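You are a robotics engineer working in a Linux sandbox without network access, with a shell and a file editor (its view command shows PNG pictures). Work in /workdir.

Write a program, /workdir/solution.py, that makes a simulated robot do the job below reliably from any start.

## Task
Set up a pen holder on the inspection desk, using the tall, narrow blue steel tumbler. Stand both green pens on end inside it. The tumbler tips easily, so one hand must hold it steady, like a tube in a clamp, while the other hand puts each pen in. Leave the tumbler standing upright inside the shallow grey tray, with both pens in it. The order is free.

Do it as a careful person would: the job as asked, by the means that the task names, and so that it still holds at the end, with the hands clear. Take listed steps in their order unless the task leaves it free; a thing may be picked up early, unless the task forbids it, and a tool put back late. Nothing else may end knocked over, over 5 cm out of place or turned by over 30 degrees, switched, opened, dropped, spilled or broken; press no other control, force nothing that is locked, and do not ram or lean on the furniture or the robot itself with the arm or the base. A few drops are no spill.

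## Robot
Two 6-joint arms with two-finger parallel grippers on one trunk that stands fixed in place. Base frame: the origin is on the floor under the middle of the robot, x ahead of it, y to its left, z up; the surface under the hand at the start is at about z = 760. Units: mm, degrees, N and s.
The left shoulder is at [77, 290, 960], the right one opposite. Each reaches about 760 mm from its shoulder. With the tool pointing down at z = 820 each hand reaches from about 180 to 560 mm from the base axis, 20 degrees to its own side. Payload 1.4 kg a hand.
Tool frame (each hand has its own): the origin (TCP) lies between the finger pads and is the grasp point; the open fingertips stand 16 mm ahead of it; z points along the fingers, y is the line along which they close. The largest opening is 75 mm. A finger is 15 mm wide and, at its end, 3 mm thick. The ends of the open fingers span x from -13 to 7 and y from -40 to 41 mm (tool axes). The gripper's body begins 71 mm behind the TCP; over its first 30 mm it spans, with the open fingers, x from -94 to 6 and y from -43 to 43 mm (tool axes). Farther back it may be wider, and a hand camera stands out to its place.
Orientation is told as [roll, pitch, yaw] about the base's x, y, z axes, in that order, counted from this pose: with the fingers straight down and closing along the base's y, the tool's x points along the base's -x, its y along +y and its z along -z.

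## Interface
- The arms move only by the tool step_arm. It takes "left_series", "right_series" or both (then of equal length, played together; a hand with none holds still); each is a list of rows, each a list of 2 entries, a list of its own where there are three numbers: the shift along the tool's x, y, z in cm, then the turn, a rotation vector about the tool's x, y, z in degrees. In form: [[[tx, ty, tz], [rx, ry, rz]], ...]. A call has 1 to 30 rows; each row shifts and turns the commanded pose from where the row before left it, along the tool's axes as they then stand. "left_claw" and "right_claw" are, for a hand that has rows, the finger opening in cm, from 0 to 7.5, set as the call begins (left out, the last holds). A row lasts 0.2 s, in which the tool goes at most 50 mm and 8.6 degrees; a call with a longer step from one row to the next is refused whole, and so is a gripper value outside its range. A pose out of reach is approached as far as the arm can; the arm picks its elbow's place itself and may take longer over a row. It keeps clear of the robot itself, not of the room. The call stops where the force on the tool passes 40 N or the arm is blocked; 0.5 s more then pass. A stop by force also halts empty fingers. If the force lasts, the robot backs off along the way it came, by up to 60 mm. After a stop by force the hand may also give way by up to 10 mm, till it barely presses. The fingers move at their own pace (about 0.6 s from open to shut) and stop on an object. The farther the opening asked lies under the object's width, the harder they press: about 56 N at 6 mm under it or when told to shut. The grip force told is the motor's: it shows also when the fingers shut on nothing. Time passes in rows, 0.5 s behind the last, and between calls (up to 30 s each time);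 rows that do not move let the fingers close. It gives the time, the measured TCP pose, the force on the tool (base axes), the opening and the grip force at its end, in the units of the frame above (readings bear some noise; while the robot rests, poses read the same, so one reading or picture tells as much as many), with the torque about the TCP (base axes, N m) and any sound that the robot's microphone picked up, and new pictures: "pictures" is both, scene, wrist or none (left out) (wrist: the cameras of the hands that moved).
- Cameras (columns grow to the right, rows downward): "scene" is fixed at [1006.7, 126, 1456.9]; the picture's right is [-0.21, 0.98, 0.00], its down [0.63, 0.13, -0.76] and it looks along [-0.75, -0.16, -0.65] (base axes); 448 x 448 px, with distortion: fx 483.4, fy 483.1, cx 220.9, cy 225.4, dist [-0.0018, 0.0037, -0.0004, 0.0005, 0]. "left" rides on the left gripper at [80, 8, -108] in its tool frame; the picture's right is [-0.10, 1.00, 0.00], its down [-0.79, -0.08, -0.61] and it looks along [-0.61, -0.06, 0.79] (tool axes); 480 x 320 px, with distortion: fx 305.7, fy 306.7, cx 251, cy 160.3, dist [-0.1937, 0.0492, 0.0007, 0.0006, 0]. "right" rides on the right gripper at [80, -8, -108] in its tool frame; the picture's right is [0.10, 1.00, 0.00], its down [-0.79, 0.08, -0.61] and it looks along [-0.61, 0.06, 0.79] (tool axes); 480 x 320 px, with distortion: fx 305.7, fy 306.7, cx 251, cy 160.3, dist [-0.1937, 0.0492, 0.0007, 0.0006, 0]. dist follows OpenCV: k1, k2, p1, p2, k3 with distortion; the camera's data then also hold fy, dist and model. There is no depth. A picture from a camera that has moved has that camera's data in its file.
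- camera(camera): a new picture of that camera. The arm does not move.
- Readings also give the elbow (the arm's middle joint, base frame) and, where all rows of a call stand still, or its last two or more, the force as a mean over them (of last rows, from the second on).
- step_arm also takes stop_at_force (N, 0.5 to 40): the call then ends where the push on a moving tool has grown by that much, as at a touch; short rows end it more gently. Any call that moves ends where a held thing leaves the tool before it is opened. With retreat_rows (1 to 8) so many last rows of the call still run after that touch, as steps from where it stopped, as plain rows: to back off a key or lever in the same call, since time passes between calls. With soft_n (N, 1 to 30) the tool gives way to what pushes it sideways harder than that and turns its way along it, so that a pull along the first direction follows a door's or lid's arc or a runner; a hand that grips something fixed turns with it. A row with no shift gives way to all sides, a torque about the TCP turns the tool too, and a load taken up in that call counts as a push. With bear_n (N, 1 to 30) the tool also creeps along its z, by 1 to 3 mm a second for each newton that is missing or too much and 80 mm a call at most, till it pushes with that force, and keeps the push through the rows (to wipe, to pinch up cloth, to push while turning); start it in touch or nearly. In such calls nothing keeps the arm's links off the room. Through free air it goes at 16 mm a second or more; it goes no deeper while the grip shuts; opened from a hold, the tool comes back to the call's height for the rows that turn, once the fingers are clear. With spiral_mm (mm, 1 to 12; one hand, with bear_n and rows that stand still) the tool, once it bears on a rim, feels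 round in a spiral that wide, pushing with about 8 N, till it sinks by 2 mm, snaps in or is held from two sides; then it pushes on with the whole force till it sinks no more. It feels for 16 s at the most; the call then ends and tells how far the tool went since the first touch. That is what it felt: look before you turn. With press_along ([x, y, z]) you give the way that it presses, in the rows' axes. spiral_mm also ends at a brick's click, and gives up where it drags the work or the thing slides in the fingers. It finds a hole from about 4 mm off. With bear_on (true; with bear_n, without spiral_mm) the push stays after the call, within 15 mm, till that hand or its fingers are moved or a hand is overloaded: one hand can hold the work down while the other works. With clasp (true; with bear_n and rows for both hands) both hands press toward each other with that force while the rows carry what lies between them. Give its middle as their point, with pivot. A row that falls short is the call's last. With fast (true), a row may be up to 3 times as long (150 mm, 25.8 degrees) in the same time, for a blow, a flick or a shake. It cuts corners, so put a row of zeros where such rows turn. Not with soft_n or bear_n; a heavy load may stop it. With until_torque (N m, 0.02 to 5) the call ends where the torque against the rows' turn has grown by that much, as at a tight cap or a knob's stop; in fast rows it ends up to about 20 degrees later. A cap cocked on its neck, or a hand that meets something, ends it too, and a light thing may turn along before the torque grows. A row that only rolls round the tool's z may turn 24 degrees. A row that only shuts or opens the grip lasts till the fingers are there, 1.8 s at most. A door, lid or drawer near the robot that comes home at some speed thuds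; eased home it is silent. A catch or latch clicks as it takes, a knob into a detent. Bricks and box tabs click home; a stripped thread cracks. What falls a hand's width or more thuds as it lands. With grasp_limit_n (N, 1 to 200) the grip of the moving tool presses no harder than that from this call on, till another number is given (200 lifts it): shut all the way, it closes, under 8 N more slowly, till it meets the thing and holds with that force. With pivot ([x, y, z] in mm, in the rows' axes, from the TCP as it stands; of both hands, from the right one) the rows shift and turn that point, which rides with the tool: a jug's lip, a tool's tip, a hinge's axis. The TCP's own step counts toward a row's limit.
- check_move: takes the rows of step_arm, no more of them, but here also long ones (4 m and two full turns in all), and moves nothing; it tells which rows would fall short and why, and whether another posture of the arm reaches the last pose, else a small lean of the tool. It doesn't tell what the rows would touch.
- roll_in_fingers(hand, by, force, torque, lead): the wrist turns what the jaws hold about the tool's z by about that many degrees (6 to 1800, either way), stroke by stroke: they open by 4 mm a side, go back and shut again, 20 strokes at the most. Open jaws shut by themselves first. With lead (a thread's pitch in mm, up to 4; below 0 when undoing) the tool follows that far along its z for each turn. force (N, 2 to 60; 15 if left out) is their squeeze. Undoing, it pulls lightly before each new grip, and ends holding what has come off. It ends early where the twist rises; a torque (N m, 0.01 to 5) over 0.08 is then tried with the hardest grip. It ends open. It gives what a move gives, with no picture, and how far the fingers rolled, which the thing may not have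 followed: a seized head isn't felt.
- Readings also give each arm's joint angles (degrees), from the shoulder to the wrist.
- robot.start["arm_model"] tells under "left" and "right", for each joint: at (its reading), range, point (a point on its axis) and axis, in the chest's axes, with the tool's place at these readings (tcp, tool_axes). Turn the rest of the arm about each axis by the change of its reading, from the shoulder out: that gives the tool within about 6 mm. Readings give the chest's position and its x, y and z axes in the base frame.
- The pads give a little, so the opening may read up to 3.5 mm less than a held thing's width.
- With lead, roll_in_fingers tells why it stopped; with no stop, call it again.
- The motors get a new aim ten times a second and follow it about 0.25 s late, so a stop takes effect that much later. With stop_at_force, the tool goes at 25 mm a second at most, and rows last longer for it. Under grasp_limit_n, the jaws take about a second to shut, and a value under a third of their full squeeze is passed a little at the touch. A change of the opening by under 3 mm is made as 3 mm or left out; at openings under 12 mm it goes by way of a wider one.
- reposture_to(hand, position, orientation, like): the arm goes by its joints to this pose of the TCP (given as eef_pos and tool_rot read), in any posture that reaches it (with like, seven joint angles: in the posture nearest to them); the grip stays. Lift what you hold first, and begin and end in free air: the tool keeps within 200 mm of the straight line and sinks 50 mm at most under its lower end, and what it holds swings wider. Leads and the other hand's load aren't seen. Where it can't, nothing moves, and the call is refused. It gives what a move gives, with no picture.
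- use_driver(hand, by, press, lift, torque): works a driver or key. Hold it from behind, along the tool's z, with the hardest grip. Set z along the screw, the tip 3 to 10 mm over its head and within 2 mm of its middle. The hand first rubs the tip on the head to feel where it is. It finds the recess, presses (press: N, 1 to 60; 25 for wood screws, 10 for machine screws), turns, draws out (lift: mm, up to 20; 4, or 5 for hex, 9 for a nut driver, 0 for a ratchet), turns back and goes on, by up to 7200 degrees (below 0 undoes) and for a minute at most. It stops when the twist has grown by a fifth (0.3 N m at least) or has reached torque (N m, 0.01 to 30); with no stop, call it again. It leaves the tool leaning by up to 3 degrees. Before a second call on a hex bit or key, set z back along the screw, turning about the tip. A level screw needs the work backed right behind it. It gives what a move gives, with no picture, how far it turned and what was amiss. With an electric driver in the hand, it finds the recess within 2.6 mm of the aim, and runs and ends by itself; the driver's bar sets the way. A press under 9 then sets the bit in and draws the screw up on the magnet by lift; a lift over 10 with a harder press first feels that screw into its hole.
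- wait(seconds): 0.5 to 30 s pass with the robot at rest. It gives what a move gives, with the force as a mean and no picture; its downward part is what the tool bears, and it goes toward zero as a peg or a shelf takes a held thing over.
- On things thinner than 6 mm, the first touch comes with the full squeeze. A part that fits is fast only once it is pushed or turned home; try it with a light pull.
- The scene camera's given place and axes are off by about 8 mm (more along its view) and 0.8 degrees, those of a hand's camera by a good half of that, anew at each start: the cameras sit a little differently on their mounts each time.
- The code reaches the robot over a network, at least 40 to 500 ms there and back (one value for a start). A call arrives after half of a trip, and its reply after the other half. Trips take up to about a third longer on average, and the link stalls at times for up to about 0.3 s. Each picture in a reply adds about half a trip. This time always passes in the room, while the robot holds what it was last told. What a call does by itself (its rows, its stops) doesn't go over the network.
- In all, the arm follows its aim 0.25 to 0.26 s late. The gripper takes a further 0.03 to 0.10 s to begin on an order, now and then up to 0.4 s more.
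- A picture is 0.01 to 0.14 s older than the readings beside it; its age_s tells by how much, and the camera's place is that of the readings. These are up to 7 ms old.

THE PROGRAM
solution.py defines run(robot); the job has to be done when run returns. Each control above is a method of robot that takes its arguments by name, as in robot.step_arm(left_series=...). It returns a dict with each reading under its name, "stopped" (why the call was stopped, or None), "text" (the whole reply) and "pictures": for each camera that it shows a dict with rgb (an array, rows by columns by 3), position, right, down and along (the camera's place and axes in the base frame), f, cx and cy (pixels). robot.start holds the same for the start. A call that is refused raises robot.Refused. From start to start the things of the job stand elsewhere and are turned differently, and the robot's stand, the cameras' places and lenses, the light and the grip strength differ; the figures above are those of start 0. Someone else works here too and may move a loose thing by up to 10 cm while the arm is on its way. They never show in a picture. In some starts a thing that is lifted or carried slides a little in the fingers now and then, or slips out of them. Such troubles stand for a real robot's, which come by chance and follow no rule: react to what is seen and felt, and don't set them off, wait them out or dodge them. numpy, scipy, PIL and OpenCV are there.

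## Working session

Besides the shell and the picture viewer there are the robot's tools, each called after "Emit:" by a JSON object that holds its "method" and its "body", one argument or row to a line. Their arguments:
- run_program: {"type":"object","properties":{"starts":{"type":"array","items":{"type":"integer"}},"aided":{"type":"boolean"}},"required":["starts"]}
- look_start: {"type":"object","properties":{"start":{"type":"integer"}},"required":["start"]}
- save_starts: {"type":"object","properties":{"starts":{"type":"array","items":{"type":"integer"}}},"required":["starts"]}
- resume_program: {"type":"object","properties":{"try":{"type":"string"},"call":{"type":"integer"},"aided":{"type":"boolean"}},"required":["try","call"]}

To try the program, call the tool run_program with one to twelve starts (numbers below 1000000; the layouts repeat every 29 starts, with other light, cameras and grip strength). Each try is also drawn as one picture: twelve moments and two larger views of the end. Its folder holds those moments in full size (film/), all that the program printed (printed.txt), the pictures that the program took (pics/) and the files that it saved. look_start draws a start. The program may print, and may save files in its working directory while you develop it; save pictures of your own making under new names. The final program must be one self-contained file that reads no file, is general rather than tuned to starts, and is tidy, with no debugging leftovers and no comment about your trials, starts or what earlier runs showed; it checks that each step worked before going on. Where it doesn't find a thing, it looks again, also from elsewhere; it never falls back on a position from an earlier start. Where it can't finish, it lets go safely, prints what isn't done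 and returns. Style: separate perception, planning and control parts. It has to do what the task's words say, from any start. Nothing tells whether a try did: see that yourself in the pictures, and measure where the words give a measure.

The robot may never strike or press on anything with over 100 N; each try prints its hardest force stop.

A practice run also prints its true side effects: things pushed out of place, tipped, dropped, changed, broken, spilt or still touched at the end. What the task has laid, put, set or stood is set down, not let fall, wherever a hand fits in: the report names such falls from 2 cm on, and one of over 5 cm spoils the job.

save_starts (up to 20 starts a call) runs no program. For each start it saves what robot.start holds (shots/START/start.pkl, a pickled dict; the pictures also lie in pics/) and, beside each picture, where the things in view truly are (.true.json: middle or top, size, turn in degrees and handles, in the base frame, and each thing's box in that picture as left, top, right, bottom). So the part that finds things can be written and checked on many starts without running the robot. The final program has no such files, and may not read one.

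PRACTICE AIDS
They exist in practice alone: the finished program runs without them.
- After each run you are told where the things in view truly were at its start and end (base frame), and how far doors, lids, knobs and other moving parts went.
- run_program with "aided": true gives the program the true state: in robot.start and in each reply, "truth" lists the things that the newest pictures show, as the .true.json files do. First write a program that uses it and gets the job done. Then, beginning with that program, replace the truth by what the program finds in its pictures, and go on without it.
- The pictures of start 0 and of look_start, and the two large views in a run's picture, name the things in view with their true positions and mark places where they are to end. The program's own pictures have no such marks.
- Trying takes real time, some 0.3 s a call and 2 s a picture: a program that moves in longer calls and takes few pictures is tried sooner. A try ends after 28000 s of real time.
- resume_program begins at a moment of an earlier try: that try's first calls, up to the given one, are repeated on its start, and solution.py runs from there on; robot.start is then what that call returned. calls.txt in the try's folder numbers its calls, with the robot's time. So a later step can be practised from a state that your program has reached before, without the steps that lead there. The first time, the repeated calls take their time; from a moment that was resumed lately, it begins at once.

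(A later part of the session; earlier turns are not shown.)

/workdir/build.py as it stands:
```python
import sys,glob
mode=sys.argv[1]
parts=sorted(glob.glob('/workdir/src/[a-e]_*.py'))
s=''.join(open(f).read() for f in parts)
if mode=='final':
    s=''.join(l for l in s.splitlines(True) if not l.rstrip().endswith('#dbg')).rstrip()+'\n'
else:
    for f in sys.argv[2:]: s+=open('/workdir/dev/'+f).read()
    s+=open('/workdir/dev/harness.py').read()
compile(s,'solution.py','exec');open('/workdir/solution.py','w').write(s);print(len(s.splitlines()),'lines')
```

```bash
cd /workdir; cat src/a_geometry.py; cat src/d_control.py
```

```text
"""Stand both green pens in the blue tumbler and leave the tumbler upright in the grey tray.

Units are mm, degrees and N. A pose is a 4 x 4 matrix, in the base frame unless said otherwise.
"""
from collections import namedtuple
from contextlib import suppress
from copy import copy

import cv2
import numpy as np
from numpy.linalg import inv, norm
from scipy.linalg import block_diag
from scipy.spatial.transform import Rotation

HANDS = ("left", "right")
PENS = ("pen 1", "pen 2")
DESK = 760.0
X, Y, Z = range(3)


# ======================================================================================
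# Geometry
# ======================================================================================

def shift(x=0.0, y=0.0, z=0.0):
    offset = np.stack(np.broadcast_arrays(x, y, z), -1)
    pose = np.tile(np.eye(4), offset.shape[:-1] + (1, 1))
    pose[..., :3, 3] = offset
    return pose


def turn(axis, degrees):
    angle = np.radians(degrees)
    pose = np.tile(np.eye(4), np.shape(angle) + (1, 1))
    i, j = (axis + 1) % 3, (axis + 2) % 3
    pose[..., i, i] = pose[..., j, j] = np.cos(angle)
    pose[..., j, i] = np.sin(angle)
    pose[..., i, j] = -np.sin(angle)
    return pose


def position(pose):
    return pose[..., :3, 3]


def heading(pose, axis=X):
    return np.degrees(np.arctan2(pose[..., Y, axis], pose[..., X, axis]))


def lean(pose):
    """Angle between the pose's z axis and the vertical."""
    return np.degrees(np.arccos(np.clip(pose[..., Z, Z], -1, 1)))


def nudge(pose, change):
    """Shift a pose by change[:3] and turn it about its own origin by the rotation vector change[3:]."""
    change = np.asarray(change, float)
    moved = pose.copy()
    moved[:3, :3] = cv2.Rodrigues(np.radians(change[3:]))[0] @ pose[:3, :3]
    moved[:3, 3] += change[:3]
    return moved


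def difference(pose, origin):
    """The change that nudges origin to pose."""
    rotation = pose[..., :3, :3] @ np.swapaxes(origin[..., :3, :3], -1, -2)
    return np.concatenate([position(pose) - position(origin),
                           np.degrees(Rotation.from_matrix(rotation).as_rotvec())], -1)


def transform(pose, points):
    return np.asarray(points, float) @ np.swapaxes(pose[..., :3, :3], -1, -2) + pose[..., None, :3, 3]


def unit(vectors):
    return vectors / (norm(vectors, axis=-1, keepdims=True) + 1e-12)


def grid(*ranges):
    """All combinations of the given values, one flat array for each range."""
    return [axis.ravel() for axis in np.meshgrid(*ranges, indexing="ij")]


FINGERS_AHEAD = turn(Y, 90)


def facing(azimuth, dip):
    """Tool orientation with the fingers towards azimuth, dip below the horizon, and the camera underneath."""
    return turn(Z, azimuth) @ turn(Y, dip) @ FINGERS_AHEAD


class Arm:
    """Kinematics of one arm; all methods take single values or stacks of them."""

    LIMITS = np.array([[-148, 173], [-88, 118], [2, 175], [-88, 88], [2, 178], [-118, 118]], float)
    OFFSET, UPPER, FORE, FORE_RISE, WRIST = 20.0, 264.0, 245.0, 60.0, 74.0
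    TCP = shift(44, 0, 166.3)

    def __init__(self, hand, chest):
        self.side = 1 if hand == "right" else -1
        self.base = np.asarray(chest, float) + [60, -300 * self.side, 0]

    def links(self, joints):
        """Poses of the shoulder, the elbow, the forearm's end, the wrist and the tool."""
        q = np.moveaxis(np.asarray(joints, float), -1, 0)
        shoulder = shift(*self.base) @ turn(Z, self.side * q[0]) @ shift(self.OFFSET) @ turn(Y, q[1])
        elbow = shoulder @ shift(z=self.UPPER) @ turn(Y, q[2] - 90)
        forearm = elbow @ shift(self.FORE, 0, self.FORE_RISE) @ turn(Y, q[3])
        wrist = forearm @ shift(self.WRIST)
        tool = wrist @ turn(Z, self.side * (90 - q[4])) @ turn(X, self.side * q[5]) @ FINGERS_AHEAD @ self.TCP
        return shoulder, elbow, forearm, wrist, tool

    def tool(self, joints):
        return self.links(joints)[-1]

    def joints(self, tool):
        """Joint angles that reach the tool pose; NaN where it is too far away."""
        wrist = tool @ inv(FINGERS_AHEAD @ self.TCP)
        x, y, z = np.moveaxis(position(wrist) - self.base, -1, 0)
        swing = np.degrees(np.arctan2(y, x))
        local = turn(Z, -swing) @ wrist
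        pitch = np.arctan2(-local[..., Z, X], local[..., X, X])
        yaw = np.degrees(np.arcsin(np.clip(local[..., Y, X], -1, 1)))
        roll = np.degrees(np.arctan2(-local[..., Y, Z], local[..., Y, Y]))
        out = np.hypot(x, y) - self.OFFSET - self.WRIST * np.cos(pitch)
        up = z + self.WRIST * np.sin(pitch)
        a, b = self.UPPER, np.hypot(self.FORE, self.FORE_RISE)
        cosine = (out ** 2 + up ** 2 - a * a - b * b) / (2 * a * b)
        bend = np.arccos(np.where(abs(cosine) < 1, cosine, np.nan))
        lift = np.degrees(np.arctan2(out, up) - np.arctan2(b * np.sin(bend), a + b * np.cos(bend)))
        elbow = np.degrees(bend + np.arctan2(self.FORE_RISE, self.FORE))
        return np.stack([self.side * swing, lift, elbow, np.degrees(pitch) - lift - elbow + 90,
                         90 - self.side * yaw, self.side * roll], -1)

    def slack(self, joints):
        """Degrees left to the nearest joint limit or to the stretched elbow; negative where out of reach."""
        room = np.minimum(joints - self.LIMITS[:, 0], self.LIMITS[:, 1] - joints).min(-1)
        return np.nan_to_num(np.minimum(room, (joints[..., 2] - 26) / 2), nan=-99)

    def jacobian(self, joints):
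        return difference(self.tool(joints + 0.01 * np.eye(6)), self.tool(joints)).T / 0.01

    def spheres(self, joints, opening):
        """Centres and radii of spheres that cover the arm and its hand."""
        _, elbow, forearm, wrist, tool = self.links(joints)
        hand = hand_spheres(opening)
        parts = [(tool, hand),
                 (wrist, np.array([[0, 0, 0, 42], [0, 0, 55, 42]])),
                 (forearm, np.array([[0, 0, 0, 52]])),
                 (elbow, np.array([[0, 0, 0, 55], [55, 0, 55, 50], [120, 0, 60, 40], [185, 0, 60, 40],
                                   [-20, 0, -70, 40]]))]
        return (np.concatenate([transform(pose, balls[:, :3]) for pose, balls in parts], -2),
                np.concatenate([balls[:, 3] for _, balls in parts]))


# Sections through a wedge-shaped finger: tool z, thickness, tool x of the sloping edge.
FINGER = np.array([[16, 2.8, -3], [5, 4.7, -15.8], [-5, 6.3, -24.5], [-15, 9, -32.5], [-30, 15.5, -44.9],
                   [-42, 20.4, -60], [-53, 24, -79], [-62, 25, -94]])
FINGER_EDGE = 6.5
HAND_CAMERA = np.array([80, 0, -108.0])
FINGERTIP_SPHERES = 16


def hand_spheres(opening):
    """Rows of x, y, z and radius in the tool frame; the first FINGERTIP_SPHERES mark the fingers' ends."""
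    fingers = [[x, side * (opening / 2 + thickness), z, 0]
               for z, thickness, slope in FINGER for x in (FINGER_EDGE, slope) for side in (-1, 1)]
    body = [[x, y, -84, 15] for x in (-79, -44, -9) for y in (-48, -16, 16, 48)]
    rest = [[*HAND_CAMERA, 22], [45, 0, -115, 14], [10, 0, -122, 14], [-44, 0, -125, 40]]
    return np.array(fingers + body + rest, float)


# ======================================================================================
# Control
# ======================================================================================

class Setback(Exception):
    """A step did not work out."""


class Body:
    """Moves the arms and keeps the latest readings. Poses given and returned are true poses: the readings
    corrected by the believed joint errors."""

    def __init__(self, robot):
        self.robot = robot
        self.arms = {hand: Arm(hand, robot.start["chest position"]) for hand in HANDS}
        self.belief = Belief(self.arms)
        self.take_in(robot.start)
        self.aims = {hand: self.read_pose(hand) for hand in HANDS}

    def take_in(self, reading):
        self.reading = reading
        for hand in HANDS:
            joints = self.arms[hand].joints(self.read_pose(hand))
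            told = np.delete(reading[hand + "_joint angles"], 2)
            self.belief.read_joints[hand] = joints if np.abs(joints - told).max() < 2 else told

    def read_pose(self, hand):
        pose = shift(*self.reading[hand + "_eef_pos"])
        pose[:3, :3] = Rotation.from_euler("xyz", self.reading[hand + "_tool_rot"], degrees=True).as_matrix()
        return pose @ turn(Y, 180)

    def tool(self, hand):
        return self.belief.tool(hand)

    def opening(self, hand):
        return self.reading[hand + "_grip_width"]

    def step(self, hand, aims, opening=None, **options):
        """Play aims for the readings as rows."""
        if opening is not None:
            options[hand + "_claw"] = opening / 10
        before, aims = self.belief.read_joints[hand], np.array(aims)
        steps = difference(inv(np.r_[[self.aims[hand]], aims[:-1]]) @ aims, np.eye(4))
        options[hand + "_series"] = [[(step[:3] / 10).tolist(), step[3:].tolist()] for step in steps]
        try:
            self.take_in(self.robot.step_arm(**options))
        except self.robot.Refused as refusal:
            raise Setback(f"a move was refused: {refusal}") from None
        cut_short = self.reading["stopped"] or any("out of reach" in key for key in self.reading)
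        self.aims[hand] = self.read_pose(hand) if cut_short or "bear_n" in options else aims[-1]
        moved = np.sqrt(min(1, 0.03 + np.abs(self.belief.read_joints[hand] - before).max() / 60))
        self.belief.loosen_joints(hand, 2.5 * moved, 0.7 * moved)
        if self.reading["stopped"]:
            raise Setback(self.reading["stopped"])

    def follow(self, hand, path, pace=30.0, **options):
        """Move along true joint angles, easing in and out, at up to pace mm a row."""
        arm = self.arms[hand]
        path = np.r_[[self.belief.joints(hand)], path] - self.belief.error(hand)
        poses = arm.tool(path)
        steps = difference(poses[1:], poses[:-1])
        lengths = np.maximum(norm(steps[:, :3], axis=1) / pace, norm(steps[:, 3:], axis=1) / min(6, pace / 3))
        ends = np.r_[0, np.cumsum(lengths + 1e-6)]
        speeds = np.ones(int(ends[-1]) + 2)
        speeds[[0, -1]] = 0.5
        marks = np.cumsum(speeds) / speeds.sum() * ends[-1]
        lead = difference(self.aims[hand], poses[0])
        aims = [nudge(pose, lead) for pose in arm.tool(np.stack([np.interp(marks, ends, q) for q in path.T], -1))]
        aims.append(aims[-1])
        for first in range(0, len(aims), 30):
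            self.step(hand, aims[first:first + 30], **options)
        if norm(position(self.read_pose(hand)) - position(poses[-1])) > 35:
            raise Setback(f"the {hand} hand did not arrive")

    def slide(self, hand, target, pace=15.0, **options):
        """Move the tool straight to a pose."""
        path = self.arms[hand].joints(between(self.tool(hand), target, np.linspace(0.1, 1, 10)))
        if np.isnan(path).any():
            raise Setback(f"the {hand} hand cannot reach")
        self.follow(hand, path, pace, **options)

    def settle(self, hand, target, mm=2.0, tries=4, **options):
        """Move straight to a pose and work the soft joints closer to it; gives the distance left."""
        for attempt in range(tries + 1):
            error = difference(target, self.tool(hand))
            print("      settle", error)  #dbg
            if attempt == tries or (norm(error[:3]) < mm and norm(error[3:]) < 0.7 * mm):
                return norm(error[:3])
            self.slide(hand, nudge(self.tool(hand), error * (1 if attempt < 2 else 0.7)), **options)

    def grip(self, hand, opening, rows=4, **options):
        self.step(hand, [self.aims[hand]] * rows, opening, **options)

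    def press_down(self, hand, force, rows, **options):
        down = -self.tool(hand)[Z, :3]
        self.step(hand, [self.aims[hand]] * rows, bear_n=force, press_along=down.tolist(), **options)

    def touch_down(self, hand, height, force=3, leeway=20):
        """Sink until the hand or its load meets something, which is expected with the TCP at this height and
        no more than leeway under it; gives how much higher it was."""
        before = self.tool(hand)[Z, 3]
        while before > height - leeway:
            self.press_down(hand, force, 7)
            now = self.tool(hand)[Z, 3]
            if before - now < 4:
                print("      touched", now - height)  #dbg
                return now - height
            before = now
        raise Setback(f"the {hand} hand came down on nothing")

    def lower(self, hand, target, mm, pace):
        """Settle on a pose further down, but do not push on against what holds the hand up; whether it got there."""
        for _ in range(3):
            left = self.settle(hand, target, mm, 1, pace=pace)
            if self.tool(hand)[Z, 3] > target[Z, 3] + 12 and self.reading[hand + "_wrist_force"][Z] > 4:
                return False
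            if left < mm:
                break
        return left < mm + 10


View = namedtuple("View", "picture camera")


class Eyes:
    """Takes pictures and keeps the belief up to date with what they show."""

    def __init__(self, body):
        self.body, self.belief = body, body.belief
        self.told_mounts, self.mounts, self.pointing = {}, {}, {}
        for hand in HANDS:
            picture = Picture(body.robot.start["pictures"][hand])
            self.told_mounts[hand] = inv(body.read_pose(hand)) @ picture.pose
            self.mounts[hand], share = calibrate_mount(picture, self.told_mounts[hand], body.opening(hand))
            print("  mount", hand, difference(self.mounts[hand], self.told_mounts[hand]), share)  #dbg

    def view(self, source, data=None):
        """A picture, and a function that gives its camera's true pose for a state of the belief."""
        body, belief = self.body, self.belief
        picture = Picture(data or body.robot.camera(camera=source)["pictures"][source])
        if source == "scene":
            def camera(state=None):
                return nudge(picture.pose, belief.error("scene", state))
        else:
            picture.hide_own_hand(inv(self.mounts[source]), body.opening(source))

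            def camera(state=None):
                return belief.tool(source, state) @ self.mounts[source]
        for hand in HANDS:
            if hand != source:
                centres, radii = body.arms[hand].spheres(belief.joints(hand), body.opening(hand))
                picture.hide_spheres(transform(inv(camera()), centres), radii)
        return View(picture, camera)

    def fuse(self, view, name, match, gate=25):
        """Take in a match, turned by its shape's symmetry to agree with the believed pose."""
        angle = heading(inv(view.camera() @ match.pose) @ self.belief.pose(name))
        spin = turn(Z, angle if match.shape is Tumbler else 180 * round(angle / 180))
        match = match._replace(pose=match.pose @ spin, points=transform(inv(spin), match.points))
        return self.belief.fuse(name, *view, match, gate)

    def resting_pose(self, view, match):
        """Where a matched thing is, given that it rests on the desk or in the tray."""
        seen = view.camera() @ match.pose
        height, tray = DESK + match.shape.REST, self.belief.pose("tray")
        sight = position(seen) - position(view.camera())

        def at(level):
            x, y, _ = position(seen) + sight * np.clip((level - seen[Z, 3]) / sight[Z], -0.2, 0.2)
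            return shift(x, y, level) @ turn(Z, heading(seen))

        raised = at(height + Tray.FLOOR)
        return raised if match.shape is Tumbler and tray is not None and in_tray(tray, raised) else at(height)

    def adopt(self, view, name, match):
        """Begin anew on a thing that rests where a match shows it."""
        return match.shape.is_whole(match) and self.belief.adopt(name, self.resting_pose(view, match), *view, match)

    def track(self, view, name):
        """Confirm a thing near where it is believed to be."""
        matches = best_matches(view.picture, SHAPES[name], view.camera(), [self.belief.pose(name)])
        return bool(matches) and self.fuse(view, name, matches[0])

    def track_held(self, view, name):
        """Confirm a carried thing, which may have crept or slipped in the fingers."""
        shape = SHAPES[name]
        guesses = self.belief.pose(name) @ shape.SLIDES
        for match in best_matches(view.picture, shape, view.camera(), guesses, favour=1.4)[:1]:
            for spread, gate in ((shape.CREEP, 13), (shape.SLIP, 25)):
                self.belief.loosen(name, spread)
                if self.fuse(view, name, match, gate):
                    return True
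        return False

    def find(self, view, name):
        """Look for the tumbler or the tray: first where it is believed to be, then all over the desk."""
        known, shape = self.belief.knows(name), SHAPES[name]
        if known and self.track(view, name):
            return True
        for match in best_matches(view.picture, shape, view.camera(), shape.guesses(view.picture, view.camera())):
            if known and self.fuse(view, name, match):
                return True
            if (not known or self.may_replace(view, name, match)) and self.adopt(view, name, match):
                return True
        if known and self.misses(view, name):
            self.belief.forget(name)
        return False

    def may_replace(self, view, name, match):
        """Whether a match can be the thing after all: it is near the believed place, or that place is in view."""
        believed = self.belief.pose(name)
        pose = inv(view.camera()) @ believed
        shown = view.picture.shows(transform(pose, match.shape.outline(position(inv(pose)))[0]))
        return norm(position(self.resting_pose(view, match)) - position(believed)) < 150 or shown.mean() > 0.7

    def misses(self, view, name):
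        """Whether a picture plainly shows that a thing is not where it is believed to be."""
        pose = inv(view.camera()) @ self.belief.pose(name)
        gone = SHAPES[name].is_gone(view.picture, pose)
        print("      gone?", name, gone, round(self.belief.doubt(name, view.camera), 1))  #dbg
        return gone and (name in self.belief.carriers or self.belief.doubt(name, view.camera) < SHAPES[name].RADIUS + 4)

    def past(self, view, name):
        """The view without what lies behind the tumbler or a pen."""
        picture = copy(view.picture)
        picture.free_depth = picture.free_depth.copy()
        if self.belief.knows(name):
            pose = inv(view.camera()) @ self.belief.pose(name)
            points = transform(pose, SHAPES[name].outline(position(inv(pose)))[0])
            if len(points) and points[:, Z].min() > 20:
                picture.hide(points, points[:, Z].mean())
        return view._replace(picture=picture)

    def find_pens(self, view, names):
        """Match the pens that lie on the desk in a picture to these names; gives the names that were seen."""
        picture, belief, seen, strangers = view.picture, self.belief, [], []

        def nearest_unseen(match):
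            place = position(self.resting_pose(view, match))
            return min(((norm(position(belief.pose(name)) - place), name)
                        for name in names if name not in seen and belief.knows(name)), default=(np.inf, None))

        guesses = Pen.guesses(picture, view.camera()) + [belief.pose(name) for name in names if belief.knows(name)]
        for match in sorted(best_matches(picture, Pen, view.camera(), guesses), key=lambda one: nearest_unseen(one)[0]):
            distance, name = nearest_unseen(match)
            if distance < 200 and self.fuse(view, name, match):
                seen.append(name)
            else:
                strangers.append(match)
        missed = [name for name in names if name not in seen and belief.knows(name) and self.misses(view, name)]
        for match in strangers:
            distance, name = nearest_unseen(match)
            vacant = [other for other in names if other not in seen and (other in missed or not belief.knows(other))]
            if distance > 30 and vacant and name not in vacant:
                distance, name = 0, vacant[0]
            if (distance < 130 or name in vacant) and self.adopt(view, name, match):
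                seen.append(name)
                self.pointing[name] = 0
        for name in missed:
            if name not in seen:
                belief.forget(name)
        for name in seen:
            self.note_pointing(view, name)
        return seen

    def note_pointing(self, view, name):
        """Add up the evidence for which way a pen points, and turn it round if that is the likelier way."""
        evidence = self.pointing[name] + Pen.pointing(view.picture, inv(view.camera()) @ self.belief.pose(name))
        print("      pointing", name, round(self.pointing[name], 2), round(evidence, 2))  #dbg
        if evidence < 0:
            self.belief.anchors[name] = self.belief.anchors[name] @ turn(Z, 180)
        self.pointing[name] = min(abs(evidence), 0.5)
```

```bash
cd /workdir; cat dev/r1.py; cat dev/harness.py; cat dev/sm.py
```

```text
import sys
a=sys.argv[1:];sys.argv=['x']
exec(open('/workdir/dev/rp.py').read().split("if __name__")[0])
for x in a:
    r,i=x.split(':');run=r.replace('_','_start');i=int(i)
    eyes,v,data=restore(run,i);b=eyes.belief
    job=Job.__new__(Job);job.body=eyes.body;job.belief=b;job.loose=[n for n in PENS if b.knows(n)];job.band=Band(np.inf,-np.inf,np.inf)
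    room=job.room();n=job.held_pen();arm=room.arms['right']
    print(x,position(room.tumbler),'joint err',b.error('right'))
    for piv in(0,-5,-10,5,10):
        grip=b.anchors[n]@shift(-35)@turn(Y,piv)@shift(35)
        p=plan_insertion(room,grip)
        print(' pivot',piv,difference(grip,inv(pen_grasp()))[3:],None if p is None else (p.choice,round(p.score,1),room.slack('right',p.joints),p.joints[2],p.joints[-1]))
import pickle, time as _time, builtins as _b, traceback as _tb
np.set_printoptions(precision=1,suppress=True,linewidth=220,legacy='1.25')
_trace=open('trace.txt','w',buffering=1)
def print(*a,**k):
    _b.print(*a,**k,file=_trace)
    if a and isinstance(a[0],str) and not a[0].startswith(' '): _b.print(f'[{_rec.n()}]',*a,**k)
class Recorder:
    def __init__(s,robot): s.r=robot;s.start=robot.start;s.Refused=robot.Refused;s.log=[('start',{},robot.start)];s.states={}
    def n(s): return len(s.log)-1
    def __getattr__(s,name):
        def call(**kw):
            r=getattr(s.r,name)(**kw);s.log.append((name,kw,r))
            if name=='step_arm':
                h='left' if 'left_series' in kw else 'right'
                ex={k:v for k,v in r.items() if not k.startswith(('left_','right_','chest','text','pictures','truth','stopped in')) and 'joints allow' not in k and k!='t' and v is not None}
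                print(f"    #{s.n()} {h[0]} n{len(kw[h+'_series'])}",{k:v for k,v in kw.items() if 'series' not in k and k!='press_along'} or '','t',r['t'],r[h+'_eef_pos'],'F',r.get(h+'_mean force',r[h+'_wrist_force']),'w',r[h+'_grip_width'],r[h+'_finger_force'],ex or '')
            else:
                tr=[(t['name'][-5:],*[round(v) for v in t['centre']],round(t['yaw']),t['tilt']) for t in r.get('truth',[]) if t['name'] in('pen','steel tumbler','sample tray') and 'centre' in t]
                print(f"    #{s.n()} {name}",*kw.values(),*tr)
            return r
        return call
_view=Eyes.view
def _v(self,source,data=None):
    import copy
    v=_view(self,source,data);b=self.belief
    _rec.states[(_rec.n(),source)]=copy.deepcopy(dict(mean=b.mean,cov=b.cov,anchors=b.anchors,carriers=b.carriers,read_joints=b.read_joints,mounts=self.mounts,pointing=self.pointing,reading={k:x for k,x in self.body.reading.items() if k not in('pictures','truth')}))
    return v
Eyes.view=_v
_run=run
def run(robot):
    global _rec
    _rec=Recorder(robot)
    try: _run(_rec)
    finally:
        pickle.dump(_rec.log,open('log.pkl','wb'));pickle.dump(_rec.states,open('states.pkl','wb'));print('cpu',round(_time.process_time()))
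# one-line digest per run: key events and margins
import sys,re,pickle,numpy as np
for run in sys.argv[1:]:
    t=open(f'/workdir/runs/{run.split("/")[-1]}/trace.txt').read()
    ev=[]
    for l in t.splitlines():
        if l.startswith('  fetch'): w=l.split(); ev.append(w[1][:5]+(w[3] if w[2]=='pen' else ''))
        elif l.startswith('Setback'): ev.append('!'+l[9:].replace('stopped in row','row')[:46])
        elif l.startswith(('Done','Not done')): ev.append(l[:4] if l[0]=='D' else l)
    touch=[round(float(x)) for x in re.findall(r'touched (\S+)',t)]
    home=[round(float(np.linalg.norm([float(v) for v in x.split()[:3]]))) for x in re.findall(r'home \[(.*?)\]',t)]
    F=[np.linalg.norm(eval(x)) for x in re.findall(r' F (\[.*?\])',t)]
    tum=re.findall(r"\('mbler', (\S+), (\S+), (\S+), \S+, (\S+)\)",t)
    print(run.split('/')[-1],' '.join(ev),'| touch',touch,'home',home,'Fmax',round(max(F)),'refused',t.count('REFUSED'),'notinhand',t.count('gone? pen 1 False')*0,'tiltmax',max([float(x[3]) for x in tum],default=None))
```

```bash
cd /workdir; export OMP_NUM_THREADS=1 OPENBLAS_NUM_THREADS=1; python3 build.py dev; grep -n "cannot reach" -B14 runs/016_start17/trace.txt | cut -c1-230 | head -70; python3 dev/r1.py 016_17:58
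```

```text
1975 lines
167-      fuse pen 1 share 1.00/20 surprise 7 
168-      in hand scene [-1.4 -1.4  3.7  0.8 -5.2 -1.1] [ 472.9 -105.9  913.4] [ -1.    6.2 -99.8]
169-    #60 r n8  t 97.1 [470.8, -120.4, 1093.1] F [-5.0, -0.9, -4.2] w 10.8 37.1 
170-      settle [25.8 93.2 -6.6 -1.4  1.2 -0.7]
171-    #61 r n9  t 99.6 [494.7, -27.6, 1085.7] F [-6.9, -1.7, -4.1] w 10.8 36.8 
172-      settle [ 1.9  0.7  0.7  0.4  0.1 -0.3]
173-    #62 camera right ('mbler', 500, -19, 850, 119, 0) ('pen', 496, -20, 1031, -89, 89) ('pen', 449, -148, 765, 13, 0) (' tray', 447, 196, 780, 7, 0)
174-      fuse pen 1 share 1.00/24 surprise 1 
175-      in hand right [-1.1 -1.4  3.3  0.7 -4.6 -1. ] [ 496.6  -17.2 1031.4] [  -0.4   -1.8 -100. ]
176-    #63 camera scene ('mbler', 500, -19, 850, 119, 0) ('pen', 496, -20, 1031, -90, 89) ('pen', 449, -148, 765, 13, 0) (' tray', 447, 196, 780, 7, 0)
177-      fuse tumbler share 0.98/110 surprise 2 
178-      fuse pen 1 share 0.95/21 surprise 10 
179-      in hand scene [  5.4  -1.6   1.    0.4 -12.1  -0.7] [ 494.3  -21.4 1022.4] [ -0.3  10.3 -99.5]
180-      settle [ 5.4 12.8 10.1 -5.9 -0.2 -0.4]
181:Setback: the right hand cannot reach.
--
438-      fuse pen 2 share 1.00/22 surprise 5 
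439-      in hand scene [ 0.2 -1.2 -0.   0.3 -3.8 -0.5] [ 473.8 -114.9  914.9] [  1.3   3.  -99.9]
440-    #166 r n8  t 262.8 [469.2, -123.1, 1093.8] F [-4.9, -0.8, -3.8] w 11.1 37.1 
441-      settle [25.9 92.  -9.4 -1.   1.3 -0.4]
442-    #167 r n9  t 265.2 [494.7, -31.7, 1083.0] F [-3.1, -2.1, -2.7] w 11.1 36.4 
443-      settle [ 1.1  0.6  1.3  0.4  0.3 -0.6]
444-    #168 camera right ('mbler', 499, -26, 851, 118, 3) ('pen', 495, -22, 1030, -80, 89) (' tray', 447, 196, 780, 7, 0)
445-      fuse pen 2 share 1.00/24 surprise 2 
446-      in hand right [-0.6 -1.4  0.5  0.5 -4.7 -0.6] [ 496.8  -21.5 1031.3] [   1.3    0.8 -100. ]
447-    #169 camera scene ('mbler', 499, -26, 851, 118, 3) ('pen', 495, -22, 1030, -80, 89) (' tray', 447, 196, 780, 7, 0)
448-      fuse tumbler share 0.98/105 surprise 3 
449-      fuse pen 2 share 1.00/28 surprise 9 
450-      in hand scene [  3.6  -1.6  -0.8   0.2 -13.2  -0.3] [ 497.7  -23.6 1025.4] [  3.1  15.5 -98.7]
451-      settle [ 1.3 11.2  7.4 -8.9  1.8 -0.8]
452:Setback: the right hand cannot reach.
016_17:58 [498.6 -18.  759.2] joint err [-0.7 -1.5  2.3 -3.2 -1.1 -0.8]
 pivot 0 [-0.  0. -0.] ([np.float64(75.0)], np.float64(-14.5), array([34.3, 20.9, 14.1, 21.7, 25.3, 24.1]), array([ 21.8,  28.9,  56.5,  51.9,  47.8, -36.1]), array([ 25.6,  34.7,  76.5,  35.7,  57.5, -39.5]))
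 pivot -5 [ 0.  5. -0.] ([np.float64(70.0)], np.float64(-11.2), array([39.1, 28.7, 22. , 28. , 30.8, 29.3]), array([ 21.6,  21.2,  72.3,  35.2,  48.7, -27.9]), array([ 25.1,  30.3,  86.9,  22.7,  57.3, -32.7]))
 pivot -10 [ 0. 10. -0.] ([np.float64(75.0)], np.float64(-9.3), array([30.5, 27.9, 23.7, 29.2, 31.7, 30.5]), array([ 19.6,  21.2,  75.6,  30. ,  40.7, -29.6]), array([ 23.1,  30.4,  89.3,  18.8,  49.9, -36.2]))
 pivot 5 [-0. -5. -0.] None
 pivot 10 [ -0. -10.  -0.] None
```

```bash
cd /workdir; export OMP_NUM_THREADS=1 OPENBLAS_NUM_THREADS=1; cat dev/rp.py; cat dev/pt3.py; cat src/b_perception.py | sed -n 1,330p
```

```text
# replay: rp.py RUN cols scale call... ; draws believed (red) and matched (yellow) outlines
exec(open('/workdir/dev/lib.py').read())
from copy import deepcopy
_C={}
def load(run):
    if run not in _C:
        _C.clear();_C[run]=(pickle.load(open(f'/workdir/runs/{run}/log.pkl','rb')),pickle.load(open(f'/workdir/runs/{run}/states.pkl','rb')))
    return _C[run]
def restore(run,i,src=None):
    L,S=load(run);src=src or L[i][1]['camera'];st=deepcopy(S[(i,src)])
    class R: start=L[0][2]
    body=Body(R);b=body.belief;body.reading=st['reading']
    for k in('mean','cov','anchors','carriers','read_joints'): setattr(b,k,st[k])
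    eyes=Eyes.__new__(Eyes);eyes.body=body;eyes.belief=b;eyes.mounts=st['mounts'];eyes.pointing=st['pointing']
    data=L[i][2]['pictures'][src]
    return eyes,eyes.view(src,data),data
SH={'tumbler':Tumbler,'tray':Tray,'pen 1':Pen,'pen 2':Pen}
def draw(run,i,sc=1,names=None,src=None):
    eyes,v,data=restore(run,i,src);b=eyes.belief
    im=cv2.resize((255*(data['rgb'][...,::-1]/255.)**0.7).astype(np.uint8),None,fx=sc,fy=sc,interpolation=cv2.INTER_CUBIC)
    pt=lambda u:tuple(((u+.5)*sc-.5).round().astype(int).tolist());pic=v.picture;r=1
    for n in list(b.anchors):
        if names and not any(k in n for k in names): continue
        sh=SH[n];P=inv(v.camera())@b.pose(n);pts=transform(P,sh.outline(position(inv(P)))[0])
        for u,s in zip(pic.pixels(pts),pic.shows(pts)): cv2.circle(im,pt(u),r if s else 0,(0,0,255),-1)
        m=fit_shape(pic,sh,P)
        if m is not None:
            print(i,n,'share %.2f/%d merit %.2f'%(m.share,m.count,sh.merit(pic,m)),difference(v.camera()@m.pose,b.pose(n)))
            for u in m.pixels: cv2.circle(im,pt(u),r,(0,255,255),-1)
    return im
if __name__=='__main__':
    run=sys.argv[1];sc=float(sys.argv[3]);ids=[int(a) for a in sys.argv[4:] if a.isdigit()];names=[a for a in sys.argv[4:] if not a.isdigit()]
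    mont([draw(run,i,sc,names) for i in ids],'/workdir/pics/m1.png',int(sys.argv[2]),1.0,ids)
import sys
a=sys.argv[1:];sys.argv=['x']
exec(open('/workdir/dev/rp.py').read().split("if __name__")[0])
ims=[]
for x in a:
    r,i=x.split(':');run=r.replace('_','_start')
    ims.append(draw(run,int(i),1,['pen']))
mont(ims,'/workdir/pics/m1.png',3,1.0,a)
# ======================================================================================
# Perception
# ======================================================================================

def sample(image, pixels):
    pixels = np.asarray(pixels, np.float32)
    flat = pixels.reshape(len(pixels), -1, 2)
    values = cv2.remap(image, flat[..., 0], flat[..., 1], cv2.INTER_LINEAR, borderMode=cv2.BORDER_REPLICATE)
    return values.reshape(pixels.shape[:-1] + image.shape[2:])


def estimate(misfit, mean, cov, start=None, scale=1.0, worth=1.0, rounds=4):
    """Robust least squares on misfit (in pixels) under a Gaussian prior; gives the new mean and covariance."""
    x = mean.copy() if start is None else start.copy()
    identity = np.eye(len(x))
    for _ in range(rounds):
        errors = misfit(x)
        slope = np.stack([misfit(x + 0.01 * step) - errors for step in identity], -1) / 0.01
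        weighted = slope.T * worth / (scale ** 2 + errors ** 2)
        gain = cov @ inv(identity + weighted @ slope @ cov)
        x = mean + gain @ weighted @ (slope @ (x - mean) - errors)
    return x, (gain + gain.T) / 2


class Picture:
    """One camera picture with its lens, its colour features and a map of what the robot hides in it."""

    def __init__(self, data):
        self.focal = np.array([data["f"], data.get("fy", data["f"])])
        self.centre = np.array([data["cx"], data["cy"]])
        self.distortion = np.array(data.get("dist", np.zeros(4)))[:4]
        self.pose = shift(*data["position"])
        axes = np.array([data["right"], data["down"], data["along"]]).T
        self.pose[:3, :3] = Rotation.from_matrix(axes).as_matrix()
        smooth = cv2.GaussianBlur(data["rgb"].astype(np.float32), (0, 0), 0.7)
        red, green, blue = np.moveaxis(smooth, -1, 0)
        self.colour = np.sqrt(smooth + 8)
        self.blue = (blue - red) / (blue + red + 20)
        self.green = (green - np.maximum(red, blue)) / (green + 20)
        self.bright = np.log(smooth.mean(-1) + 15)
        self.free_depth = np.full(red.shape, 1e4, np.float32)

    def pixels(self, points):
        """Where points in the camera frame appear."""
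        flat = np.clip(points[..., :2] / np.maximum(points[..., 2:], 1), -1.5, 1.5)
        x, y = flat[..., 0], flat[..., 1]
        k1, k2, p1, p2 = self.distortion
        r2 = x * x + y * y
        radial = 1 + k1 * r2 + k2 * r2 * r2
        return np.stack([x * radial + 2 * p1 * x * y + p2 * (r2 + 2 * x * x),
                         y * radial + 2 * p2 * x * y + p1 * (r2 + 2 * y * y)], -1) * self.focal + self.centre

    def scale(self, pose):
        """Pixels to the mm at a pose in the camera frame."""
        return self.focal[0] / norm(position(pose))

    def shows(self, points):
        """Whether points in the camera frame lie inside the picture and in front of all that hides things."""
        pixels = self.pixels(points)
        rows, columns = self.free_depth.shape
        inside = (pixels > 3).all(-1) & (pixels < [columns - 4, rows - 4]).all(-1) & (points[..., Z] > 20)
        u, v = np.moveaxis(np.clip(pixels, 0, [columns - 1, rows - 1]).round().astype(int), -1, 0)
        return inside & (points[..., Z] < self.free_depth[v, u])

    def values(self, feature, pose, points):
        """A feature at those points of a frame that the picture shows."""
        points = transform(pose, points)
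        return sample(feature, self.pixels(points)[:, None])[self.shows(points), 0]

    def hide(self, points, depth):
        """Mark the convex hull of points in the camera frame as blocked from this depth on."""
        mask = np.zeros(self.free_depth.shape, np.uint8)
        cv2.fillConvexPoly(mask, cv2.convexHull(self.pixels(points).round().astype(np.int32)), 1)
        mask = cv2.dilate(mask, np.ones((7, 7), np.uint8)) > 0
        self.free_depth[mask] = np.minimum(self.free_depth[mask], depth)

    def hide_spheres(self, centres, radii):
        """Mark spheres in the camera frame as blocked, with a margin for the corners of what they stand for."""
        depth = np.full_like(self.free_depth, np.inf)
        for k in np.argsort(-centres[:, Z]):
            if centres[k, Z] > 40:
                pixel = tuple(self.pixels(centres[k]).round().astype(int).tolist())
                size = int(max(1.35 * radii[k], 8) * self.focal[0] / centres[k, Z])
                cv2.circle(depth, pixel, size, float(centres[k, Z]), -1)
        self.free_depth = np.minimum(self.free_depth, depth)

    def hide_own_hand(self, tool_in_camera, opening):
        for side in (-1, 1):
            sections = [[[x, side * (opening / 2 + y), z] for x in (FINGER_EDGE, slope) for y in (0, thickness)]
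                        for z, thickness, slope in FINGER]
            for near, far in zip(sections, sections[1:]):
                self.hide(transform(tool_in_camera, near + far), 0)
        body = [[FINGER_EDGE, y, z] for y in np.linspace(-62, 62, 5) for z in (-62, -100)]
        self.hide(transform(tool_in_camera, body), 0)


class PlanView:
    """A picture's feature as seen from straight above on a level plane over the desk."""

    def __init__(self, picture, camera, feature, height, cell):
        self.cell = cell
        self.x, self.y = np.arange(150, 780, cell), np.arange(-620, 620, cell)
        points = np.stack(np.broadcast_arrays(self.x[:, None], self.y, height), -1)
        points = transform(inv(camera), points)
        self.seen = picture.shows(points)
        self.values = sample(feature, picture.pixels(points))


def peaks(score, count, apart):
    """Indices of the highest separate maxima of a map."""
    score = score.copy()
    for _ in range(count):
        i, j = np.unravel_index(np.argmax(score), score.shape)
        yield i, j
        score[max(i - apart, 0):i + apart + 1, max(j - apart, 0):j + apart + 1] = -np.inf


class Match(namedtuple("Match", "shape pose share points play pixels normals")):
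    """A shape laid over a picture: its pose in the camera frame, the share of its visible outline that met an
    edge there, those points of the outline with the play in each, and the edges."""

    @property
    def count(self):
        return len(self.points)

    def misfit(self, picture, pose, swell):
        """Pixels from each edge to the outline. Glints and blur make a shape seem to swell or shrink along its
        three axes; swell tells by how many times its play."""
        points = transform(pose, self.points)
        offsets = np.sum((picture.pixels(points) - self.pixels) * self.normals, -1)
        return offsets + self.play @ swell * picture.focal[0] / norm(points, axis=-1)

    def keeping(self, mask):
        return Match(self.shape, self.pose, self.share * mask.mean(), *[values[mask] for values in self[3:]])


def find_edges(picture, feature, points, outward, reach):
    """Search along the outline's normals for the steepest drop of a feature."""
    pixels = picture.pixels(points)
    normals = unit(picture.pixels(points + outward) - pixels)
    steps = np.arange(-reach - 3, reach + 3.1, 0.5)
    lines = pixels[:, None] + normals[:, None] * steps[:, None]
    values = sample(feature, lines)
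    drop = (values[:, :-12] + values[:, 3:-9] - values[:, 9:-3] - values[:, 12:]) / 2
    best = np.argmax(drop * (1 - 0.3 * abs(steps[6:-6]) / reach), 1)
    rows = np.arange(len(best))
    colours = sample(picture.colour, lines)
    window = best[:, None] + np.arange(1, 10)
    sharpness = norm(colours[:, 2:] - colours[:, :-2], axis=-1)[rows[:, None], window]
    weights = sharpness ** 4 * np.hanning(11)[1:-1] + 1e-9
    offsets = (weights * steps[window + 1]).sum(1) / weights.sum(1)
    return pixels + normals * offsets[:, None], normals, drop[rows, best]


def fit_shape(picture, shape, guess):
    """Pull a shape's outline onto the picture's edges, from a guess of its pose in the camera frame."""
    middle = shift(z=shape.MIDDLE)
    size = picture.scale(guess @ middle)
    cov, change = np.diag(np.repeat([20.0, 4.0, 1.0], 3) ** 2), np.zeros(9)

    def placed(x):
        return nudge(guess @ middle, x[:6]) @ inv(middle)

    def misfit(x):
        return match.misfit(picture, placed(x), x[6:])

    for reach in np.geomspace(np.clip(shape.REACH * size, 4, 35), 3, 5):
        pose = placed(change)
        points, outward = shape.outline(position(inv(pose)))
        seen = picture.shows(transform(pose, points))
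        if seen.sum() < 8:
            return None
        points, outward = points[seen], outward[seen]
        pixels, normals, drop = find_edges(picture, shape.feature(picture), transform(pose, points),
                                           outward @ pose[:3, :3].T, reach)
        match = Match(shape, pose, 1.0, points, outward ** 2 * shape.PLAY, pixels, normals)
        match = match.keeping(drop > shape.CONTRAST)
        if match.count < 8:
            return None
        change, _ = estimate(misfit, np.zeros(9), cov, change, scale=max(reach / 4, 0.8), rounds=3)
    return match._replace(pose=placed(change)).keeping(abs(misfit(change)) < 1.2 + min(shape.PLAY) * size)


class Tumbler:
    """Frame: middle of the foot, z along the axis."""

    PROFILE = np.array([[0, 29.5], [2, 31.7], [7, 32.8], [80, 33.3], [150, 33.9], [163, 28.9], [180, 29]])
    HEIGHT, RADIUS, MOUTH, FLOOR = 180.0, 34.0, 24.0, 8.0
    AXIS = np.outer(np.linspace(10, 170, 17), [0, 0, 1])
    MIDDLE, REACH, CONTRAST, PLAY = 110.0, 16.0, 0.06, (0.4, 0.4, 0.4)
    REST, SPREAD = 0.0, (60, 60, 0.5, 0.1, 0.1, 0.1)
    CREEP, SLIP = (1.5, 0.4, 1.5, 0.7, 0.7, 0.7), (25, 4, 25, 4, 10, 5)
    SLIDES = np.array([shift(z=120 - drop) @ turn(Y, pivot) @ shift(z=-120)
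                       for drop, pivot in zip(*grid([0, 20, 40, 55], [0, -10, 10]))])

    @staticmethod
    def feature(picture):
        return picture.blue

    @classmethod
    def outline(cls, eye):
        """Points of the silhouette as seen from eye, and their outward normals."""
        distance, bearing = np.hypot(eye[X], eye[Y]) + 1e-6, np.arctan2(eye[Y], eye[X])
        heights, radii = cls.PROFILE.T
        z = np.arange(3.5, cls.HEIGHT, 5)
        r = np.interp(z, heights, radii)
        taper = np.interp(z + 0.5, heights, radii) - np.interp(z - 0.5, heights, radii)
        cosine = (r + taper * (eye[Z] - z)) / distance
        z, r, taper, cosine = (np.tile(v[abs(cosine) < 1], 2) for v in (z, r, taper, cosine))
        angle = bearing + np.arccos(cosine) * np.repeat([-1, 1], len(z) // 2)
        ring, around = grid(np.arange(len(heights)), bearing + np.linspace(0, 2 * np.pi, 40, endpoint=False))
        points = np.r_[np.c_[r * np.cos(angle), r * np.sin(angle), z],
                       np.c_[radii[ring] * np.cos(around), radii[ring] * np.sin(around), heights[ring]]]
        tangents = np.r_[np.c_[taper * np.cos(angle), taper * np.sin(angle), np.ones(len(z))],
                         np.c_[-np.sin(around), np.cos(around), 0 * around]]
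        sight = unit(points - eye)
        along = np.geomspace(1, 200, 20)
        x, y, z = np.moveaxis(points[:, None] + sight[:, None] * np.r_[-along, along][:, None], -1, 0)
        inside = np.minimum(np.interp(z, heights, radii) - np.hypot(x, y), np.minimum(z, cls.HEIGHT - z))
        normals = unit(np.cross(sight, tangents))
        core = np.clip(points, [0, 0, 25], [0, 0, cls.HEIGHT - 25])
        normals *= np.sign(np.sum(normals * (points - core), -1, keepdims=True))
        grazing = inside.max(1) < 0.1
        return points[grazing], normals[grazing]

    @classmethod
    def guesses(cls, picture, camera):
        """Places on the desk where a standing tumbler would cover blue and have none beside it."""
        xs, ys = np.arange(200, 720, 8.0), np.arange(-450, 520, 8.0)
        feet = np.stack(np.broadcast_arrays(xs[:, None], ys, DESK), -1)
        across = unit(np.cross(feet - position(camera), [0, 0, 1]))
        score = 0
        for height in np.linspace(10, cls.HEIGHT - 10, 7):
            points = feet[:, :, None] + across[:, :, None] * np.array([-47, -20, 0, 20, 47])[:, None] + [0, 0, height]
            points = transform(inv(camera), points)
            blue, seen = sample(picture.blue, picture.pixels(points)), picture.shows(points)
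            step = blue[..., 1:4].min(-1) - (blue[..., 0] + blue[..., 4]) / 2
            score = score + np.where(seen[..., 2], np.clip(step, -0.1, 0.3), 0)
        return [shift(xs[i], ys[j], DESK) for i, j in peaks(score, 3, 4) if score[i, j] > 0.4]

    @classmethod
    def merit(cls, picture, match):
        """Positive where the match is believable; higher is better."""
        if match.count <= 25:
            return -1
        inside = match.pixels - match.normals * np.array([6, 14])[:, None, None] * picture.scale(match.pose)
        return (match.share - 0.62) * match.count if np.median(sample(picture.blue, inside)) > 0.22 else -1

    @staticmethod
    def is_whole(match):
        return match.share > 0.72 and match.count > 40

    @classmethod
    def is_gone(cls, picture, pose):
        blue = picture.values(picture.blue, pose, cls.AXIS)
        return len(blue) > 3 and np.percentile(blue, 70) < 0.2


class Pen:
    """Frame: middle of the green barrel, x from the button towards the writing tip."""

    BUTTON, BARREL, GRIP, TIP, BALANCE = -50.5, 40.5, (44.0, 72.0), 91.5, 20.0
    RADIUS = 5.0
    AXIS = np.outer(np.linspace(BUTTON + 5, TIP - 5, 8), [1, 0, 0])
    MIDDLE, REACH, CONTRAST, PLAY = 0.0, 7.0, 0.04, (2.0, 0.7, 0.7)
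    REST, SPREAD = RADIUS, (60, 60, 0.5, 0.1, 0.1, 30)
    CREEP, SLIP = (3, 0.3, 3, 0.5, 4, 0.5), (12, 1, 12, 1, 14, 1)
    SLIDES = np.array([shift(along - 35) @ turn(Y, pivot) @ shift(35)
                       for along, pivot in zip(*grid([0, -10, 10], [0, -9, 9, -18, 18, -27, 27]))])

    @staticmethod
    def feature(picture):
        return picture.green

    @classmethod
    def outline(cls, eye):
        """Points round the green barrel as seen from eye, and their outward normals."""
        across = unit(np.cross([1, 0, 0], eye))
        along, side = grid(np.linspace(5 - cls.BARREL, cls.BARREL - 5, 14), [-1, 1])
        flanks = np.outer(along, [1, 0, 0]) + np.outer(side * 4.7, across)
        end, offset = grid([-1, 1], [-1.5, -0.5, 0.5, 1.5])
        ends = np.outer(end * cls.BARREL, [1, 0, 0]) + np.outer(offset, across) + 3 * unit(eye * [0, 1, 1])
        return np.r_[flanks, ends], np.r_[np.outer(side, across), np.outer(end, [1, 0, 0])]

    @classmethod
    def guesses(cls, picture, camera):
        """Poses that lay the barrel on a thin green streak; from either end of it where it is short."""
        plan = PlanView(picture, camera, picture.green, DESK + cls.RADIUS, 1.5)
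        ridge = cv2.morphologyEx(cv2.blur(plan.values, (3, 3)), cv2.MORPH_TOPHAT, np.ones((19, 19), np.uint8))
        mask = ((ridge > 0.075) & (plan.values > 0.05) & plan.seen).astype(np.uint8)
        count, labels = cv2.connectedComponents(cv2.dilate(mask, np.ones((7, 7), np.uint8)))
        found = []
        for label in range(1, count):
            i, j = np.nonzero((labels == label) & (mask > 0))
            if len(i) < 35:
                continue
            points = np.c_[plan.x[i], plan.y[j]]
            centre = points.mean(0)
            (width, length), axes = np.linalg.eigh(np.cov(points.T))
            low, high = np.percentile((points - centre) @ axes[:, 1], [0.5, 99.5])
            if not 25 < high - low < 2 * cls.BARREL + 30 or width > min(70, length / 3):
                continue
            streak = shift(*centre, DESK + cls.RADIUS) @ turn(Z, np.degrees(np.arctan2(axes[Y, 1], axes[X, 1])))
            whole = high - low > 2 * cls.BARREL - 8
            middles = [(low + high) / 2] if whole else [low + cls.BARREL, high - cls.BARREL]
            found += [streak @ shift(middle) for middle in middles]
        return found

    @classmethod
    def merit(cls, picture, match):
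        """Positive where the match is believable; higher is better."""
        green = cls.greenness(picture, match.pose, np.linspace(-36, 36, 16))
        if match.count < 12 or len(green) < 4 or np.percentile(green, 70) < 0.08:
            return -1
        beyond = cls.greenness(picture, match.pose, [-58, -54, -50, 50, 54, 58])
        pale = np.mean(green < 0.25 * np.percentile(green, 70))
        return match.share - 0.7 - 0.06 * np.sum(beyond > 0.6 * np.median(green)) - 0.4 * pale

    @classmethod
    def greenness(cls, picture, pose, stations):
        """The strongest green across the pen at those stations along it that the picture shows."""
        across = unit(np.cross([1, 0, 0], position(inv(pose))))
        points = transform(pose, np.outer(stations, [1, 0, 0])[:, None] + np.outer([-3, -1, 1, 3], across))
        return sample(picture.green, picture.pixels(points)).max(1)[picture.shows(points).all(1)]

    @staticmethod
    def is_whole(match):
        return match.count > 20

    @classmethod
```

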